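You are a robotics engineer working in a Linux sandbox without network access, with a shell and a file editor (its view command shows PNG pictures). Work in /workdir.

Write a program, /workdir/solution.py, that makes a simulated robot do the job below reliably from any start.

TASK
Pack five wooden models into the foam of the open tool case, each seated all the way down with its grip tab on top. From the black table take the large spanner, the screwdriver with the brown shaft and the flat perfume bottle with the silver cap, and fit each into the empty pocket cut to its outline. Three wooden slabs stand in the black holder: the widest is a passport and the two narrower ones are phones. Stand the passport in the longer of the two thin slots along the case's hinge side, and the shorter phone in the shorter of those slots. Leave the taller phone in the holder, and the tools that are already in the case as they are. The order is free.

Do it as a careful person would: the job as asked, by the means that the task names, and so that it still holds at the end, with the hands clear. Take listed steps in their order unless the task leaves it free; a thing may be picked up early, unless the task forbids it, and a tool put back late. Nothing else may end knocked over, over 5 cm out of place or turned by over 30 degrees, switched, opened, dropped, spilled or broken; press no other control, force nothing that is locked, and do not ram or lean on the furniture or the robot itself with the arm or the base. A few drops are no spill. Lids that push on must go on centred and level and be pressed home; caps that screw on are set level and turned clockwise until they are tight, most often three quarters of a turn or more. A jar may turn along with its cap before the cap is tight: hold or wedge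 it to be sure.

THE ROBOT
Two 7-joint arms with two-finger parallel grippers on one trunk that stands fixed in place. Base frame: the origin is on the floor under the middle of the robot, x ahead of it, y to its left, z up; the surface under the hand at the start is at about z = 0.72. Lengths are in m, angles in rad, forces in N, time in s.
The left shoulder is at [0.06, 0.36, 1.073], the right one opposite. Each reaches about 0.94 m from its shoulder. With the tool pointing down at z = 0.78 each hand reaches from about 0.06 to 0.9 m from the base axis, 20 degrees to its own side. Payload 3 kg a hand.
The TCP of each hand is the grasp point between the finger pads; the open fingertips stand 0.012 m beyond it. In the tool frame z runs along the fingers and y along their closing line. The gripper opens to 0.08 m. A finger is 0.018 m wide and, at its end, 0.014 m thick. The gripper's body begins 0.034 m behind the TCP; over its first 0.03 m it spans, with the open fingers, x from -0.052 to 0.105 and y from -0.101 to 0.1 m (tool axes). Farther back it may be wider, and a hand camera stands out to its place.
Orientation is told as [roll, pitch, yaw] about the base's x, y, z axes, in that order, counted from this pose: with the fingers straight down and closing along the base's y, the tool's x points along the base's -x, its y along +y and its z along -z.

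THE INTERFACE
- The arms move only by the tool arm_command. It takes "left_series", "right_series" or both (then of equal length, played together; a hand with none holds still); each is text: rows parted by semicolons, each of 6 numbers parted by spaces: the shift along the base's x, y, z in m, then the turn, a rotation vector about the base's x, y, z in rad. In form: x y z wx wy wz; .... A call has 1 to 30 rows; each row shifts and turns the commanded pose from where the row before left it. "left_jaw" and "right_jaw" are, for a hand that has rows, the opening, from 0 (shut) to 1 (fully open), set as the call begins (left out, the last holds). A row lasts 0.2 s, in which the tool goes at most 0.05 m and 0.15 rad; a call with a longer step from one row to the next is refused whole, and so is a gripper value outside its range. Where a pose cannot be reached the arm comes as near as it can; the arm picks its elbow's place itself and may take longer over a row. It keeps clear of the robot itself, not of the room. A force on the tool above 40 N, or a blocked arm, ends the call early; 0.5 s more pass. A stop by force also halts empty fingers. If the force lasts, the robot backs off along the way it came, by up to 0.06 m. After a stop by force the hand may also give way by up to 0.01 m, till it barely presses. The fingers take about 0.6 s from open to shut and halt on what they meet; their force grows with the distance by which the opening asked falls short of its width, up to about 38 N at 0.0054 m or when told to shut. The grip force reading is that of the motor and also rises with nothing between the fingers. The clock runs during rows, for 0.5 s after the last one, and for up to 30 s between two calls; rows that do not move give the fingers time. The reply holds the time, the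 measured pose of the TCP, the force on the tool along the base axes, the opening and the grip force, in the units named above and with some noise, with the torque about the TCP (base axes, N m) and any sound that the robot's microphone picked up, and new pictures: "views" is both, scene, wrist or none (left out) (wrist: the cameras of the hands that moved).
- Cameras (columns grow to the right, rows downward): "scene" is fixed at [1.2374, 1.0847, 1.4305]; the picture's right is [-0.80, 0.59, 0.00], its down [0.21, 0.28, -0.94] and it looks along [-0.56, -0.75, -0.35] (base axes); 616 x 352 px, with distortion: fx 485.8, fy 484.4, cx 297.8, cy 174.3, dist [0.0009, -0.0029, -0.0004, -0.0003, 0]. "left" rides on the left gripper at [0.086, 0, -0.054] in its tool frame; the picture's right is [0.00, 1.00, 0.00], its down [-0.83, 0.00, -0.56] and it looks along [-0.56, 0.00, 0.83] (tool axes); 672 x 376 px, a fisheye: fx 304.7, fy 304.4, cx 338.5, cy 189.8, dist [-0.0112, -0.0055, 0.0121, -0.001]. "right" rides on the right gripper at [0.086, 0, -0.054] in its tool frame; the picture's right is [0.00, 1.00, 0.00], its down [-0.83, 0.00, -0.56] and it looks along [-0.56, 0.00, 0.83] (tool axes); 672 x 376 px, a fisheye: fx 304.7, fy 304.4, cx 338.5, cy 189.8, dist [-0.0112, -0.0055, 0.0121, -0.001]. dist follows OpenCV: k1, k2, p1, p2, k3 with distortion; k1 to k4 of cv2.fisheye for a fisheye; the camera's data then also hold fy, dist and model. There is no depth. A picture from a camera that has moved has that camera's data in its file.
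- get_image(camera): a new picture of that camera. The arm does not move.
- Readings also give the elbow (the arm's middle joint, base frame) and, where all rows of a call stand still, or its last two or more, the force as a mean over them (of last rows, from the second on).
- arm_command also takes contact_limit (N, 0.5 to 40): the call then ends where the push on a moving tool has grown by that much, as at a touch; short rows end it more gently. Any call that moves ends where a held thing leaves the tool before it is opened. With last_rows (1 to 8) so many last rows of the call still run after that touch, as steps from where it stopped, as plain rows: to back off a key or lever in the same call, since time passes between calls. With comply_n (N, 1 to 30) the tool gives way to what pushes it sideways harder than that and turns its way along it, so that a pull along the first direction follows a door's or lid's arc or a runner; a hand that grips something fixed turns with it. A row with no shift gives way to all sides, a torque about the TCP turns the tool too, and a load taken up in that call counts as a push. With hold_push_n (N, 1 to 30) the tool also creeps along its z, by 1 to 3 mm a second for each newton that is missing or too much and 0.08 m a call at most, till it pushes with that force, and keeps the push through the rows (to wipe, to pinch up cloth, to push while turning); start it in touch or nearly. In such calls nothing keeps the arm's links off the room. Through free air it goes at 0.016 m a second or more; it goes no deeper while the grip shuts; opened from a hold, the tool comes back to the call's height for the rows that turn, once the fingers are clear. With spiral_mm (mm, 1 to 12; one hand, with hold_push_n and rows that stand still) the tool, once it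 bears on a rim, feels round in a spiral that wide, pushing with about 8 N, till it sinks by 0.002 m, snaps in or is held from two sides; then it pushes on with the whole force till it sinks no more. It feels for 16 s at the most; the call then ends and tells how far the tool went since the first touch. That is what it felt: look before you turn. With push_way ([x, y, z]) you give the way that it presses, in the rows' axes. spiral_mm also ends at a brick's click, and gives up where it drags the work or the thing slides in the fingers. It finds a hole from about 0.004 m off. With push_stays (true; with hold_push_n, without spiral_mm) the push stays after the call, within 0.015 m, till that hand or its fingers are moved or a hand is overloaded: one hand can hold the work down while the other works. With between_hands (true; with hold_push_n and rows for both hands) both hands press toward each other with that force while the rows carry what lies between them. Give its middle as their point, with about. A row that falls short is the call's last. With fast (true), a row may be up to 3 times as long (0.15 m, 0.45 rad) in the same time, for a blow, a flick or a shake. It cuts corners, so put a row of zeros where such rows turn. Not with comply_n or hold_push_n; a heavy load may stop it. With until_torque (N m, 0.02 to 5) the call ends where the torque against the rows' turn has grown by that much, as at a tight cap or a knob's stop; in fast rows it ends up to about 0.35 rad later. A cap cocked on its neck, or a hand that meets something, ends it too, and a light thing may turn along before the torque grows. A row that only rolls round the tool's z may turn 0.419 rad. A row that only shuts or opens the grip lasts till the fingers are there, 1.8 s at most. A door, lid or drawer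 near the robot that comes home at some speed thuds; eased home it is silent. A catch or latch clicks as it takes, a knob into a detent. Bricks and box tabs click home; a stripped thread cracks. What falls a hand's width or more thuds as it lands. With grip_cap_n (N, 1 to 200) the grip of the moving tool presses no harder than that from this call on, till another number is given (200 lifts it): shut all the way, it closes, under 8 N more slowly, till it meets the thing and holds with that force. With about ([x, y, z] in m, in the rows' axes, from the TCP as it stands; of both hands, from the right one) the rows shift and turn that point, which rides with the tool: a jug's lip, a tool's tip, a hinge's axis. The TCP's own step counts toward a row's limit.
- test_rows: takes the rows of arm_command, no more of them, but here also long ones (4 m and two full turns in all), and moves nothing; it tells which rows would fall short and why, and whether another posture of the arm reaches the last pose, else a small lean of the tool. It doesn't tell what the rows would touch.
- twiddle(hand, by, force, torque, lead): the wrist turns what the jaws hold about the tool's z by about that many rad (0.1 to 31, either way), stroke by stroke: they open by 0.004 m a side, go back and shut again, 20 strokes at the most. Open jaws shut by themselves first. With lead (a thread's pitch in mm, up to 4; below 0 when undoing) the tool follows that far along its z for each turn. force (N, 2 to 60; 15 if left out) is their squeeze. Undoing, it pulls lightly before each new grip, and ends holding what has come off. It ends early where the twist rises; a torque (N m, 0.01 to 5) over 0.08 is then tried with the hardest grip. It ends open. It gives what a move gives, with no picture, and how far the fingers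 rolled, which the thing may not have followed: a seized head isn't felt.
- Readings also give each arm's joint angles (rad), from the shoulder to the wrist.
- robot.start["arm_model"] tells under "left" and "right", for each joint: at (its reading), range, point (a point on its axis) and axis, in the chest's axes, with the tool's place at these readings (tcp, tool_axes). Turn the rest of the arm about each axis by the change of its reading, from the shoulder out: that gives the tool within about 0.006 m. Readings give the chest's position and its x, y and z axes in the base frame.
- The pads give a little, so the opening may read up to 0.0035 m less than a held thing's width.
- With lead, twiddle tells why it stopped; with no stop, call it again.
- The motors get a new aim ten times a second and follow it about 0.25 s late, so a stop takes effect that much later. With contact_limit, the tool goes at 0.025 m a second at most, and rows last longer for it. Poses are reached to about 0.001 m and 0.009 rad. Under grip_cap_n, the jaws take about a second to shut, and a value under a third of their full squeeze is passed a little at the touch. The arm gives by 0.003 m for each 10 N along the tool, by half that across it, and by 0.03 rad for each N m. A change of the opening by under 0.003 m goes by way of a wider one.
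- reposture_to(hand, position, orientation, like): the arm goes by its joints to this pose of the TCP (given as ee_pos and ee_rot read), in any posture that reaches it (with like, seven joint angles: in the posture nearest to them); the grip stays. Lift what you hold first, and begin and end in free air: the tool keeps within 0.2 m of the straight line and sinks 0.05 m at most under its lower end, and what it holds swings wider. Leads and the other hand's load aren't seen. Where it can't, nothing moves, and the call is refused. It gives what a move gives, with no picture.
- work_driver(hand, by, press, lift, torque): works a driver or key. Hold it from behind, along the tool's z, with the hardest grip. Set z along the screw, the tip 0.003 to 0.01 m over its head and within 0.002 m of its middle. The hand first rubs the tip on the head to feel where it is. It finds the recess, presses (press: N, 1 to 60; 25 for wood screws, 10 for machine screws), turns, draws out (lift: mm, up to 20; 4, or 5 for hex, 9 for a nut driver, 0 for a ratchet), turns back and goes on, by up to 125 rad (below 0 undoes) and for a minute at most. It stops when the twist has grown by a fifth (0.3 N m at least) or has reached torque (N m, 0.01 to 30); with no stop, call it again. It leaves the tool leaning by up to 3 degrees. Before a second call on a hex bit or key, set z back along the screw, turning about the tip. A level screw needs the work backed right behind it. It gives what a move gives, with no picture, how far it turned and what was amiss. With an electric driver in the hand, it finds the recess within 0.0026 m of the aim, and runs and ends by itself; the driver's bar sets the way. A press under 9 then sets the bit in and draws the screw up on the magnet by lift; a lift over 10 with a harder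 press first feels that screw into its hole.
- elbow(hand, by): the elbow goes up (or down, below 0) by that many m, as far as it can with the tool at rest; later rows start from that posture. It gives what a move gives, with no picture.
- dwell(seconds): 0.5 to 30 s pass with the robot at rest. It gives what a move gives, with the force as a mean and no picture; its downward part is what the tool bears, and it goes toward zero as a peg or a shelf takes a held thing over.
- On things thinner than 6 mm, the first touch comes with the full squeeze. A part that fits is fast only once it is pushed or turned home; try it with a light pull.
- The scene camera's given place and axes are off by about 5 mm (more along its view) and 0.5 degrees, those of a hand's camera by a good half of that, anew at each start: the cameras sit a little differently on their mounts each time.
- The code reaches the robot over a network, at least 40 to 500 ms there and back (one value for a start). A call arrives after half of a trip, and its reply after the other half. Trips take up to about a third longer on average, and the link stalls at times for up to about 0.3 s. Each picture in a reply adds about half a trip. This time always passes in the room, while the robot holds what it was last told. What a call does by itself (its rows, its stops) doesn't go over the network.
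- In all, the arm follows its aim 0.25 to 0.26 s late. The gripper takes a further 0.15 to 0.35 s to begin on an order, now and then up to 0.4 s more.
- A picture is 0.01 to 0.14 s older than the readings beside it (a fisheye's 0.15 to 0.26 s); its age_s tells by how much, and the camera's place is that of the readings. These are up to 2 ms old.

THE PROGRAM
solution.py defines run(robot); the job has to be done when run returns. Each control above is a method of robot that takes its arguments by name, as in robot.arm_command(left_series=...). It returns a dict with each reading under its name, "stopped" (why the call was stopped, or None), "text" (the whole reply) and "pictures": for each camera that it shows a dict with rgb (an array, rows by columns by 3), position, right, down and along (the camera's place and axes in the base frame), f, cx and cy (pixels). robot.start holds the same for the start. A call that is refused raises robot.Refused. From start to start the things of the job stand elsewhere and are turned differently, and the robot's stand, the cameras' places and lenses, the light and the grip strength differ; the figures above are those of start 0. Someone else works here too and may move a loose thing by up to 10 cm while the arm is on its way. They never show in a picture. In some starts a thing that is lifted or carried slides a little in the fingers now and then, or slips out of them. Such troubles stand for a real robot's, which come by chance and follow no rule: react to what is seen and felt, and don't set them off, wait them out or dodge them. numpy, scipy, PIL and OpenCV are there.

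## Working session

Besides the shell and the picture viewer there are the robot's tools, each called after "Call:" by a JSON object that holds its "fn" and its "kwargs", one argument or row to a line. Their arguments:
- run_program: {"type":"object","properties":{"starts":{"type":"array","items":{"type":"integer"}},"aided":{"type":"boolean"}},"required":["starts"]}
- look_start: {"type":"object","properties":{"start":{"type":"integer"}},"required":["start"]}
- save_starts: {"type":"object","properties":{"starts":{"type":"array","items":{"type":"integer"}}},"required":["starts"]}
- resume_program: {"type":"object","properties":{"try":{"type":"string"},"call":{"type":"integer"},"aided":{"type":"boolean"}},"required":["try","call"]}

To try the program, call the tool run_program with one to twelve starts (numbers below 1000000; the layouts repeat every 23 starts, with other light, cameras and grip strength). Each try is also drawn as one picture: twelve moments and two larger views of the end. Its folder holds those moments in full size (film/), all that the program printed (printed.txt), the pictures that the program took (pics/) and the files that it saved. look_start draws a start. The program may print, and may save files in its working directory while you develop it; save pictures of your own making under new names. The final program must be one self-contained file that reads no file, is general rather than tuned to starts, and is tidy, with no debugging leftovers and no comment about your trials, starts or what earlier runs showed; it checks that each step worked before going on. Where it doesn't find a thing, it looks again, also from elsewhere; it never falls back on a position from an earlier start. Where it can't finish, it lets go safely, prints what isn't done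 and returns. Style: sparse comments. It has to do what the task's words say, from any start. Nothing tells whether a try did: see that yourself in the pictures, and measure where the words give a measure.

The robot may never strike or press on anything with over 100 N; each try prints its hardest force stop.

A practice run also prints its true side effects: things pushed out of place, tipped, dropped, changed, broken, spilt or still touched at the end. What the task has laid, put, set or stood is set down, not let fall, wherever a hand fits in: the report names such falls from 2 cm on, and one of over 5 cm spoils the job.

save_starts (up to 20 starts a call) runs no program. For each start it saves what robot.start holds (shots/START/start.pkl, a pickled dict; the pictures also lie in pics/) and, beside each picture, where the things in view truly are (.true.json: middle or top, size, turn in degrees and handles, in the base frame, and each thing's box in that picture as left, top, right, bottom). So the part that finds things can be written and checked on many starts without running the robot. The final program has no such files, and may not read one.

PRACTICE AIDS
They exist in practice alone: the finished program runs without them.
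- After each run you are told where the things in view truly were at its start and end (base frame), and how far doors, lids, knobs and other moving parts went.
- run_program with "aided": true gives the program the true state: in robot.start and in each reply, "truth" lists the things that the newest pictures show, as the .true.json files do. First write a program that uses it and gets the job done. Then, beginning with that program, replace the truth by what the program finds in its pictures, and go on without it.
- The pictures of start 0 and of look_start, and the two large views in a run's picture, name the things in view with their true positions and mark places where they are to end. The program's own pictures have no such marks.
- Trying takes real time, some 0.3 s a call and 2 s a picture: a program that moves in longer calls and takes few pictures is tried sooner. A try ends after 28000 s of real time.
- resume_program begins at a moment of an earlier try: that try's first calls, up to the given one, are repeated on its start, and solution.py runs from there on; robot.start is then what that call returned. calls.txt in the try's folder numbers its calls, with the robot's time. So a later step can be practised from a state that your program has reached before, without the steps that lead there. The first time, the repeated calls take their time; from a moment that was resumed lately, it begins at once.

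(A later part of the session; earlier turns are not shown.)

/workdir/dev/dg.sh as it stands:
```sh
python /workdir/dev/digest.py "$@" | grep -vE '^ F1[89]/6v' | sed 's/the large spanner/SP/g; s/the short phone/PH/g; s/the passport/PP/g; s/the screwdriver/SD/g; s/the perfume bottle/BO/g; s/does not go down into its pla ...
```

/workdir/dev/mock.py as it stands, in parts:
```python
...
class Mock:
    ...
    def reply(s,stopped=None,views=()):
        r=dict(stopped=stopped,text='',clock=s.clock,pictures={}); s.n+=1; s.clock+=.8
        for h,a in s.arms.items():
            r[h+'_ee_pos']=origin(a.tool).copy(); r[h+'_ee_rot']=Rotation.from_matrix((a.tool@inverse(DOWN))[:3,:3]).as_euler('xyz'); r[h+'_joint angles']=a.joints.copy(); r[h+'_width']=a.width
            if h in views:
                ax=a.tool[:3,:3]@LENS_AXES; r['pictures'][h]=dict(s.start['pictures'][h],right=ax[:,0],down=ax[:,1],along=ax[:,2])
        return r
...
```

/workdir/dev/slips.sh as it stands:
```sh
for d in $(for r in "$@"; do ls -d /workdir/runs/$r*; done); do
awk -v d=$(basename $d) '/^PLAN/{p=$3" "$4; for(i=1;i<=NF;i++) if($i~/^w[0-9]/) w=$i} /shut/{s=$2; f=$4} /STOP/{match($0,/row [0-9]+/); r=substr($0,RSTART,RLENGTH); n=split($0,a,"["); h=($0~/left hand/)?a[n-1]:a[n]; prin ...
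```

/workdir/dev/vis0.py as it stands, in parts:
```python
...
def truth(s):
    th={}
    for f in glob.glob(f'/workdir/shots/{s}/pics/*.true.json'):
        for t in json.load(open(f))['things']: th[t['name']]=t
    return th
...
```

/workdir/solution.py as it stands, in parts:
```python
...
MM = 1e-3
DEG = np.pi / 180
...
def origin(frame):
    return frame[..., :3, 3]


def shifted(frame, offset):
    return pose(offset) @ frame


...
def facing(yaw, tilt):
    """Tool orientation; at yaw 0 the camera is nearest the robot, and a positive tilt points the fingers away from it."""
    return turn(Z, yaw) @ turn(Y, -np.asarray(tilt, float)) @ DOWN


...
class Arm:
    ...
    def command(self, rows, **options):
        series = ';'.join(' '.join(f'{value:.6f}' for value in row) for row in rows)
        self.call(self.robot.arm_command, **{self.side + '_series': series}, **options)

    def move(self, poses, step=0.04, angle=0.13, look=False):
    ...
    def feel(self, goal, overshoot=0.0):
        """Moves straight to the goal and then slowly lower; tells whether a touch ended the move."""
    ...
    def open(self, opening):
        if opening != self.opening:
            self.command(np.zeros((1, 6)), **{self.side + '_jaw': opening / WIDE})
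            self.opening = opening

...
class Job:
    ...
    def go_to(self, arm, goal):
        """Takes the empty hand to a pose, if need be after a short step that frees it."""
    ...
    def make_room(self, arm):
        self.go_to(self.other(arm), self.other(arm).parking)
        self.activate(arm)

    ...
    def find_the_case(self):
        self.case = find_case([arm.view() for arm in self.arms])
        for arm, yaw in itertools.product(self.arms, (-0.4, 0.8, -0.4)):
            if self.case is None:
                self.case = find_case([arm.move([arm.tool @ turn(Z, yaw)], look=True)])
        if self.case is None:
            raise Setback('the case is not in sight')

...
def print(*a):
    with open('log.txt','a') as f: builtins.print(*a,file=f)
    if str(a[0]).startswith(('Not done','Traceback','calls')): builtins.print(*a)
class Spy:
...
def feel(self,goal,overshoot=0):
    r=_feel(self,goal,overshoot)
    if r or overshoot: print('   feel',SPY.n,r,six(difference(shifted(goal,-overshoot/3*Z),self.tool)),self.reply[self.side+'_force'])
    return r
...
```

```bash
cd /workdir; sh dev/slips.sh 014 | grep -v start58 | cut -c5-110; N=40 W=220 sh dev/dg.sh 014_start58; tail -30 /tmp/mc3.txt | sed 's/\.[0-9]*//g' | awk '{printf "%s; ", $0} NR%2==0{print ""}'
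```

```text
start61 perfume bottle w7 21.0N call+2 row 11 0.4017, 0.0689, 0.9082] 
start63 perfume bottle w7 20.2N call+2 row 17 0.302, -0.0315, 1.0074] 
start63     sound call+2 ['heard: thud'] 
start63 short phone w7 20.1N call+2 row 10 0.3556, -0.2101, 1.0083] 
start65 short phone w41 43.0N call+2 row 7 0.3551, -0.2547, 0.9651]  
start65 short phone w41 43.2N call+2 row 7 0.3563, -0.2569, 0.9647]  
start65 screwdriver left w7 43.3N call+2 row 9 0.4206, 0.2961, 0.8751]  
start67 passport right w7 29.4N call+2 row 8 0.359, -0.162, 0.969] 
start67 passport right w7 29.1N call+2 row 7 0.3582, -0.1653, 0.9584] 
start67 screwdriver left w7 28.8N call+3 row 12 0.5359, 0.2286, 1.0713]  
start67     sound call+3 ['heard: thud'] 

== 014_start58 
 P18 bottle r w7 20 t79
 P37 ssport r w7 20 t149
 P53 phone l w41 -20 stage t193 cpu15
 P73 phone r w7 20 t262
 P91 driver r w7 25 t311
 P110 panner l w67 -0 stage t356 cpu25 !123 SP NOCARRY !123 SP NOCARRY feel125:T15.2
 F130/3v@0.72 anner 0.93 ;
 P130 panner r w67 10 stage t488 cpu18 !143 SP NOCARRY !143 SP NOCARRY feel145:T17.1
 F152/3v@0.72 anner 0.94 ;
 P152 panner r w67 -10 stage t614 cpu15 !162 SP NOCARRY !162 SP NOCARRY feel164:T16.0
 F170/3v@0.72 anner 0.93 ;
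 P170 panner l w67 0 stage t724 !178 SP NOCARRY !178 SP NOCARRY feel180:T15.9
 F185/3v@0.72 anner 0.94 ;
 P185 panner l w67 10 stage t813 !194 SP NOCARRY !194 SP NOCARRY feel196:T16.0
 F202/3v@0.72 anner 0.91 ;
 P202 panner l w67 30 stage t918 !211 SP NOCARRY !211 SP NOCARRY feel213:T18.8
 F218/3v@0.72 anner 0.92 ;
 P218 panner r w67 10 stage t1014 !228 SP NOCARRY !228 SP NOCARRY feel230:T16.4
 F237/3v@0.72 anner 0.91 ;
 P237 panner r w67 -10 stage t1112 cpu14 !247 SP NOCARRY !247 SP NOCARRY feel249:T16.4
 F255/3v@0.72 anner 0.92 ;
 P255 panner l w67 0 stage t1218 cpu13 !264 SP NOCARRY !264 SP NOCARRY feel266:T16.4
 F271/3v@0.72 anner 0.91 ;
 P271 panner l w64 30 stage t1303 !279 SP NOCARRY !279 SP NOCARRY feel281:T18.8
 F286/3v@0.72 anner 0.94 ;
 P286 panner l w64 -20 stage t1411 !295 SP NOCARRY !295 SP NOCARRY feel297:T16.9
 F302/3v@0.72 anner 0.94 ;
 P302 panner l w67 30 stage t1507 !312 SP NOCARRY !312 SP NOCARRY feel314:T19.0
 F319/3v@0.72 anner 0.92 ;
 P319 panner l w64 40 stage t1607 !330 SP NOCARRY !330 SP NOCARRY feel332:T35.7
 F337/3v@0.72 anner 0.93 ;
 P337 panner r w64 -10 stage t1703 !346 SP NOCARRY !346 SP NOCARRY feel347:T168.3
 F354/3v@0.72 anner 0.96 ;
 P354 panner r w56 45 t1806
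 calls 375 pictures 136 cpu 1327 clock 1865.2 wall 4118
0 t phone (-383 65 -203 | 90 0 114) NONE FAIL 16s; 1 assport (-407 18 -202 | 90 0 -168) NONE FAIL 18s; 
2 t phone (-367 -42 -203 | 90 0 52) NONE FAIL 24s; 3 t phone (-494 109 -203 | 90 0 -4) NONE FAIL 16s; 
4 t phone (-364 -169 -203 | 90 0 140) NONE FAIL 33s; 5 t phone (-385 -97 -203 | 90 0 149) NONE FAIL 28s; 
6 assport (-365 -66 -202 | 90 0 -106) NONE FAIL 88s; 7 t phone (-560 -327 -203 | 90 0 96) rw71 rw41 rw7  237s; 
8 t phone (-597 -142 -203 | 90 0 -174) NONE FAIL 34s; 9 assport (-360 -17 -202 | 90 0 -74) NONE FAIL 25s; 
10 t phone (-370 -108 -203 | 90 0 72) NONE FAIL 53s; 11 assport (-481 112 -202 | 90 0 -36) NONE FAIL 50s; 
12 t phone (-359 -153 -203 | 90 0 79) NONE FAIL 67s; 13 t phone (-409 -117 -203 | 90 0 -170) NONE FAIL 43s; 
14 assport (-355 -4 -202 | 90 0 101) NONE FAIL 21s; 15 t phone (-357 -159 -203 | 90 0 -71) NONE FAIL 26s; 
16 t phone (-361 -59 -203 | 90 0 99) NONE FAIL 25s; 17 t phone (-405 77 -203 | 90 0 144) NONE FAIL 43s; 
18 t phone (-528 -294 -203 | 90 0 -136) NONE FAIL 66s; 19 t phone (-595 -177 -203 | 90 0 -166) NONE FAIL 62s; 
20 t phone (-382 65 -203 | 90 0 95) NONE FAIL 239s; 21 assport (-489 108 -202 | 90 0 27) NONE FAIL 13s; 
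22 t phone (-368 -81 -203 | 90 -0 59) NONE FAIL 15s; 23 assport (-362 -23 -202 | 90 0 96) NONE FAIL 12s; 
24 assport (-368 -5 -202 | 90 0 -16) NONE FAIL 16s; 25 t phone (-394 48 -203 | 90 0 24) NONE FAIL 18s; 
26 t phone (-388 23 -203 | 90 0 162) NONE FAIL 16s; 27 assport (-547 96 -202 | 90 0 153) rw47 rw7  18s; 
28 t phone (-363 -139 -203 | 90 0 140) NONE FAIL 13s; 29 t phone (-417 -263 -203 | 90 0 -11) NONE FAIL 17s; 
```

```bash
cd /workdir && awk '/^PLAN 110/,/^PLAN 130/' runs/014_start58/log.txt | cut -c1-170 | awk 'NR<8 || !/^  fit/ || / m 0\.[6-9]/' | head -30;  awk '/^PLAN 337/,/^PLAN 354/' runs/014_start58/log.txt | cut -c1-170 | awk '!/^  fit/ || / m 0\.[6-9]/' | head -20; grep -h -A12 "PLAN.*spanner.* w6[47]" runs/01[134]_start{55,59,35,36}/log.txt 2>/dev/null | grep -E "PLAN|shut|fit" | cut -c1-170
```

```text
PLAN 110 large spanner left w67 yaw 0 tilt -0 (-530.8 318.7 -208.0|0.0 0.0 -120.0) t 356.1 cpu 25
   call 114 reposture_to
  fit 117  spanner (478.0 78.5 719.3|0.0 0.0 -129.9) m 0.93 n 177 moved 0.0 0.1 0.2 -0.1 0.1 -0.1 true-est [-0.   0.5  0.2] yaw -130.0 tilt 0
   shut 121 0.067 19.8 [0.1, -0.5, 0.5]
  fit 122  spanner (478.2 78.6 719.4|0.1 -0.2 -129.9) m 0.83 n 188 moved 0.1 0.1 -0.1 -0.4 0.1 0.1 true-est [-0.2  0.3  1.1] yaw -130.0 tilt 0
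  fit 123  spanner (469.0 71.7 937.5|-1.3 -21.2 -129.0) m 0.63 n 188 moved -8.2 -7.3 -35.0 -15.2 14.3 0.6 true-est [-0.6 -2.7 -7.7] yaw -130.0 tilt 26
  fit 123  spanner (468.2 68.3 930.3|-0.3 -25.3 -129.9) m 0.88 n 180 moved -9.0 -10.8 -35.1 -18.8 16.3 -0.1 true-est [-0.4 -0.3 -0. ] yaw -130.0 tilt 26
SETBACK 123 the large spanner cannot be carried in this grip
SETBACK 123 the large spanner cannot be carried in this grip
   feel 125 True 0.2 0.0 15.2 0.1 -0.1 0.0 [0.3, 0.3, 0.9]
FOUND 130 3 0.72  spanner (477.6 79.3 719.8|0.0 -0.0 -129.7) [0.93, 0.65, 0.53, 0.45, 0.39] true-est [-0.5  0.7 -0.3] yaw -130.0 tilt 0
PLAN 130 large spanner right w67 yaw 0 tilt 10 (-530.8 321.3 -208.0|0.0 0.0 120.0) t 487.9 cpu 18
PLAN 337 large spanner right w64 yaw 0 tilt -10 (-530.8 321.3 -208.0|0.0 0.0 120.0) t 1703.0 cpu 11
  fit 341  spanner (492.3 69.4 719.7|0.1 0.1 -116.7) m 0.91 n 339 moved -1.2 0.1 -0.1 0.1 -0.1 -0.4 true-est [ 0.7  0.7 -0.2] yaw -116.0 tilt 0
   shut 344 0.0638 19.3 [-0.1, 0.0, 0.0]
  fit 345  spanner (492.4 68.9 719.8|0.4 0.0 -116.8) m 0.83 n 181 moved 0.0 -0.5 0.1 -0.2 -0.3 -0.1 true-est [0.8 0.1 0.7] yaw -116.0 tilt 0
  fit 346  spanner (505.7 90.7 919.8|1.4 34.4 -115.5) m 0.82 n 143 moved -4.0 -12.3 10.7 -7.2 2.7 0.6 true-est [ 1.2 -1.5 -0. ] yaw -114.0 tilt 34
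SETBACK 346 the large spanner cannot be carried in this grip
SETBACK 346 the large spanner cannot be carried in this grip
   STOP 347 stopped in row 24 (right hand): the held thing left the tool; the commanded pose is now th [0.3311, 0.5595, 1.2212] [0.5394, 0.1584, 0.8883]
   feel 347 True 0.8 -1.9 168.3 0.1 -0.1 0.0 [-0.2, 0.5, 0.1]
FOUND 354 3 0.72  spanner (465.8 83.5 719.9|0.0 -0.0 -121.7) [0.96, 0.68, 0.69, 0.68, 0.36] true-est [-0.8  0.4 -0.4] yaw -122.0 tilt 0
PLAN 354 large spanner right w56 yaw 270 tilt 45 (-124.4 58.9 -16.0|0.0 0.0 0.6) t 1805.6 cpu 2
PLAN 110 large spanner right w67 yaw 0 tilt -0 (-530.8 321.3 -208.0|0.0 0.0 120.0) t 364.4 cpu 22
  fit 116  spanner (473.7 -16.4 719.6|0.0 0.1 130.0) m 0.93 n 172 moved -0.1 0.1 -0.3 -0.1 -0.1 -0.2 true-est [ 0.3  0.4 -0.1] yaw 130.0 tilt 0
   shut 120 0.0667 41.5 [0.3, 0.0, -0.4]
  fit 121  spanner (473.8 -15.6 718.5|0.1 -0.3 130.3) m 0.81 n 187 moved 0.1 0.9 -1.1 0.3 0.4 0.3 true-est [1.1 0.6 2. ] yaw 131.0 tilt 0
  fit 122  spanner (412.7 47.5 974.4|0.4 -0.5 130.2) m 0.76 n 186 moved 0.4 -0.4 -0.2 0.1 0.2 0.0 true-est [0.1 0.5 2.1] yaw 131.0 tilt 0
  fit 122  spanner (412.7 47.6 974.4|0.4 -0.5 130.2) m 0.78 n 186 moved 0.4 -0.4 6.8 0.1 0.2 0.0 true-est [0.1 0.5 2.1] yaw 131.0 tilt 0
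  fit 122  spanner (412.6 47.7 974.5|0.4 -0.4 130.2) m 0.77 n 187 moved 4.2 -4.9 -0.1 -0.0 0.1 0.0 true-est [0.2 0.3 2. ] yaw 131.0 tilt 0
  fit 122  spanner (412.6 47.7 974.5|0.4 -0.4 130.2) m 0.78 n 187 moved 4.2 -4.9 6.9 -0.0 0.1 0.0 true-est [0.2 0.3 2. ] yaw 131.0 tilt 0
  fit 122  spanner (412.8 47.4 974.4|0.4 -0.5 130.2) m 0.76 n 185 moved -3.3 4.0 -0.2 0.1 0.2 0.0 true-est [-0.   0.6  2.1] yaw 131.0 tilt 0
  fit 122  spanner (416.8 43.9 977.6|1.7 4.2 131.7) m 0.24 n 187 moved 0.6 0.5 10.0 -4.4 -1.9 1.4 true-est [-3.3  2.7 -1. ] yaw 131.0 tilt 0
  fit 122  spanner (412.7 47.5 974.4|0.4 -0.5 130.2) m 0.77 n 186 moved 1.9 -2.1 10.2 -4.5 -3.7 0.1 true-est [0.1 0.5 2.1] yaw 131.0 tilt 0
  fit 122  spanner (414.2 45.9 973.8|0.3 -1.1 130.2) m 0.59 n 183 moved 3.3 -3.8 16.5 -4.0 -3.3 0.1 true-est [-1.5  2.3  2.7] yaw 131.0 tilt 0
```

```bash
cd /workdir && cat dev/build.py && cat > dev/exp1.py <<'EOF'
# ---- experiment: press-drag
def run(robot):
    global SPY
    spy=SPY=Spy(robot); j=Job(spy); j.find_the_case(); j.wary=False
    for a in j.arms: a.case=j.case
    T=lambda n:SPY.truth[n][1]
    j.make_room(j.left); a=j.left
    for name,z,cases in (('large wooden spanner',.735,[(45,0,8,(-.05,0)),(45,20,4,(0,.05)),(0,0,8,(-.03,.03)),(45,0,15,(.03,0))]),):
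        for off,tilt,force,d in cases:
            t=T(name); c=np.array(t['centre']); y=t['yaw']*DEG; top=z if off else .757
            p=np.r_[c[:2]-off*MM*np.array([np.cos(y),np.sin(y)]),top+.012]
            tool=shifted(facing(0,tilt*DEG),p)
            a.open(0); j.go_to(a,shifted(tool,.07*Z)); a.move([shifted(tool,.012*Z)],.015)
            r=a.feel(shifted(tool,6*MM*Z),overshoot=.018); p0=origin(a.tool)
            builtins.print('touch',r,p0-p,a.reply['left_force'])
            a.command(np.zeros((3,6)),hold_push_n=force,push_way=[0,0,-1]); builtins.print(' pressed',origin(a.tool)-p0,a.reply['left_force'])
            a.command(np.tile([*np.divide(d,10),0,0,0,0],(10,1)),hold_push_n=force,push_way=[0,0,-1],views='wrist'); builtins.print(' dragged',origin(a.tool)-p0,a.reply['left_force'],a.reply['stopped'])
            a.move([shifted(a.tool,.06*Z)],.015,look=True); u=T(name)
            builtins.print(' thing',np.round(np.array(u['centre'])-c,3),u['yaw']-t['yaw'],u['tilt'],'wanted',d)
EOF
python dev/build.py aid && cat dev/exp1.py >> solution.py
```

```text
import glob,sys
src=''.join(open(f).read() for f in sorted(glob.glob('/workdir/src/*.py')))
if len(sys.argv)>1: src+='\n\n'+''.join(open('/workdir/dev/'+f+'.py').read() for f in sys.argv[1:])
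open('/workdir/solution.py','w').write(src)
```

Call:
{"fn": "run_program", "kwargs": {
  "starts": [5],
  "aided": true
}}

```text
start 5: the program crashed; ended at 45 s after 20 calls; force stops 0; side effects: none; picture: runs/015_start5/film.png
truly, at the start (base frame, m): large wooden spanner middle [0.434, 0.134, 0.738], turned 13.0 degrees; large spanner pocket top [0.788, -0.068, 0.912], turned 1.0 degrees; wooden screwdriver middle [0.353, 0.34, 0.746], turned 154.0 degrees; screwdriver pocket top [0.776, 0.005, 0.898], turned 180.0 degrees; wooden passport middle [0.408, -0.162, 0.817], turned -90.0 degrees; small wooden phone middle [0.408, -0.306, 0.818], turned -90.0 degrees; wooden perfume bottle middle [0.349, 0.009, 0.744], turned -73.0 degrees; perfume pocket top [0.707, -0.208, 0.904], turned -90.0 degrees; near stay link middle [0.592, -0.366, 1.077], turned to -0.0 degrees (shut 0.0, open 178.0); near stay arm middle [0.588, -0.244, 0.982], turned to -0.0 degrees (shut -4.0, open 175.0); large wooden phone middle [0.436, -0.306, 0.832], turned -90.0 degrees; near case latch middle [0.733, 0.126, 0.888], turned to 176.0 degrees (shut 0.0, open 176.0); tool case lid middle [0.913, -0.479, 1.197], turned to 93.9 degrees (shut 0.0, open 94.0); slotted holder middle [0.42, -0.23, 0.759], turned -90.0 degrees
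truly, at the end (base frame, m): large wooden spanner middle [0.365, 0.182, 0.738], turned 5.0 degrees; large spanner pocket top [0.788, -0.068, 0.912], turned 1.0 degrees; wooden screwdriver middle [0.353, 0.34, 0.746], turned 154.0 degrees; screwdriver pocket top [0.776, 0.005, 0.898], turned 180.0 degrees; wooden passport middle [0.408, -0.162, 0.817], turned -90.0 degrees; small wooden phone middle [0.408, -0.306, 0.818], turned -90.0 degrees; wooden perfume bottle middle [0.349, 0.009, 0.744], turned -73.0 degrees; perfume pocket top [0.707, -0.208, 0.904], turned -90.0 degrees; perfume bottle cap middle [0.348, -0.028, 0.732], turned 71.0 degrees; near stay link middle [0.592, -0.366, 1.077], turned to -0.0 degrees (shut 0.0, open 178.0); near case latch middle [0.733, 0.126, 0.888], turned to 176.0 degrees (shut 0.0, open 176.0); slotted holder middle [0.42, -0.23, 0.759], turned -90.0 degrees
truly, parts that move: near stay link turns from 0 (shut) to 178 (open) degrees: -0 at the start, -0 to -0 on the way, -0 at the end; near stay arm turns from -4 (shut) to 175 (open) degrees: -0 at the start, -0 to -0 on the way, -0 at the end; near case latch turns from 0 (shut) to 176 (open) degrees: 176 at the start, 176 to 176 on the way, 176 at the end; tool case lid turns from 0 (shut) to 94 (open) degrees: 93.9 at the start, 93.9 to 93.9 on the way, 93.9 at the end
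touch True [-0.00015335  0.0001228   0.0012    ] [-0.1, 0.0, -0.3]
 pressed [ 0.     -0.0005  0.    ] [-2.2, 1.4, 8.8]
 dragged [-4.91e-02 -9.00e-04 -1.00e-04] [1.4, 0.4, 9.4] None
 thing [-0.049 -0.001  0.   ] 0.0 0 wanted (-0.05, 0)
touch True [ 0.00094665 -0.0011772   0.0036    ] [0.1, -0.5, 0.0]
 pressed [-0.0002 -0.0002 -0.0001] [-0.2, -0.2, 3.4]
 dragged [-0.0004  0.0499 -0.0003] [0.0, -1.4, 3.6] None
 thing [0.002 0.025 0.   ] -5.0 0 wanted (0, 0.05)
touch True [ 2.e-04 -1.e-04  8.e-04] [-0.6, 0.5, 0.6]
 pressed [ 1.e-04 -1.e-04 -5.e-04] [-2.6, 1.3, 9.3]
 dragged [-0.0291  0.0298 -0.0006] [1.9, -0.8, 6.2] None
 thing [-0.022  0.024  0.   ] -3.0 0 wanted (-0.03, 0.03)
Traceback (most recent call last):
  File "solution.py", line 1676, in run
    a.open(0); j.go_to(a,shifted(tool,.07*Z)); a.move([shifted(tool,.012*Z)],.015)
               ~~~~~~~^^^^^^^^^^^^^^^^^^^^^^^
  File "solution.py", line 1070, in go_to
    raise Setback(f'the {arm.side} arm has no way out')
<run_path>.Setback: the left arm has no way out
```

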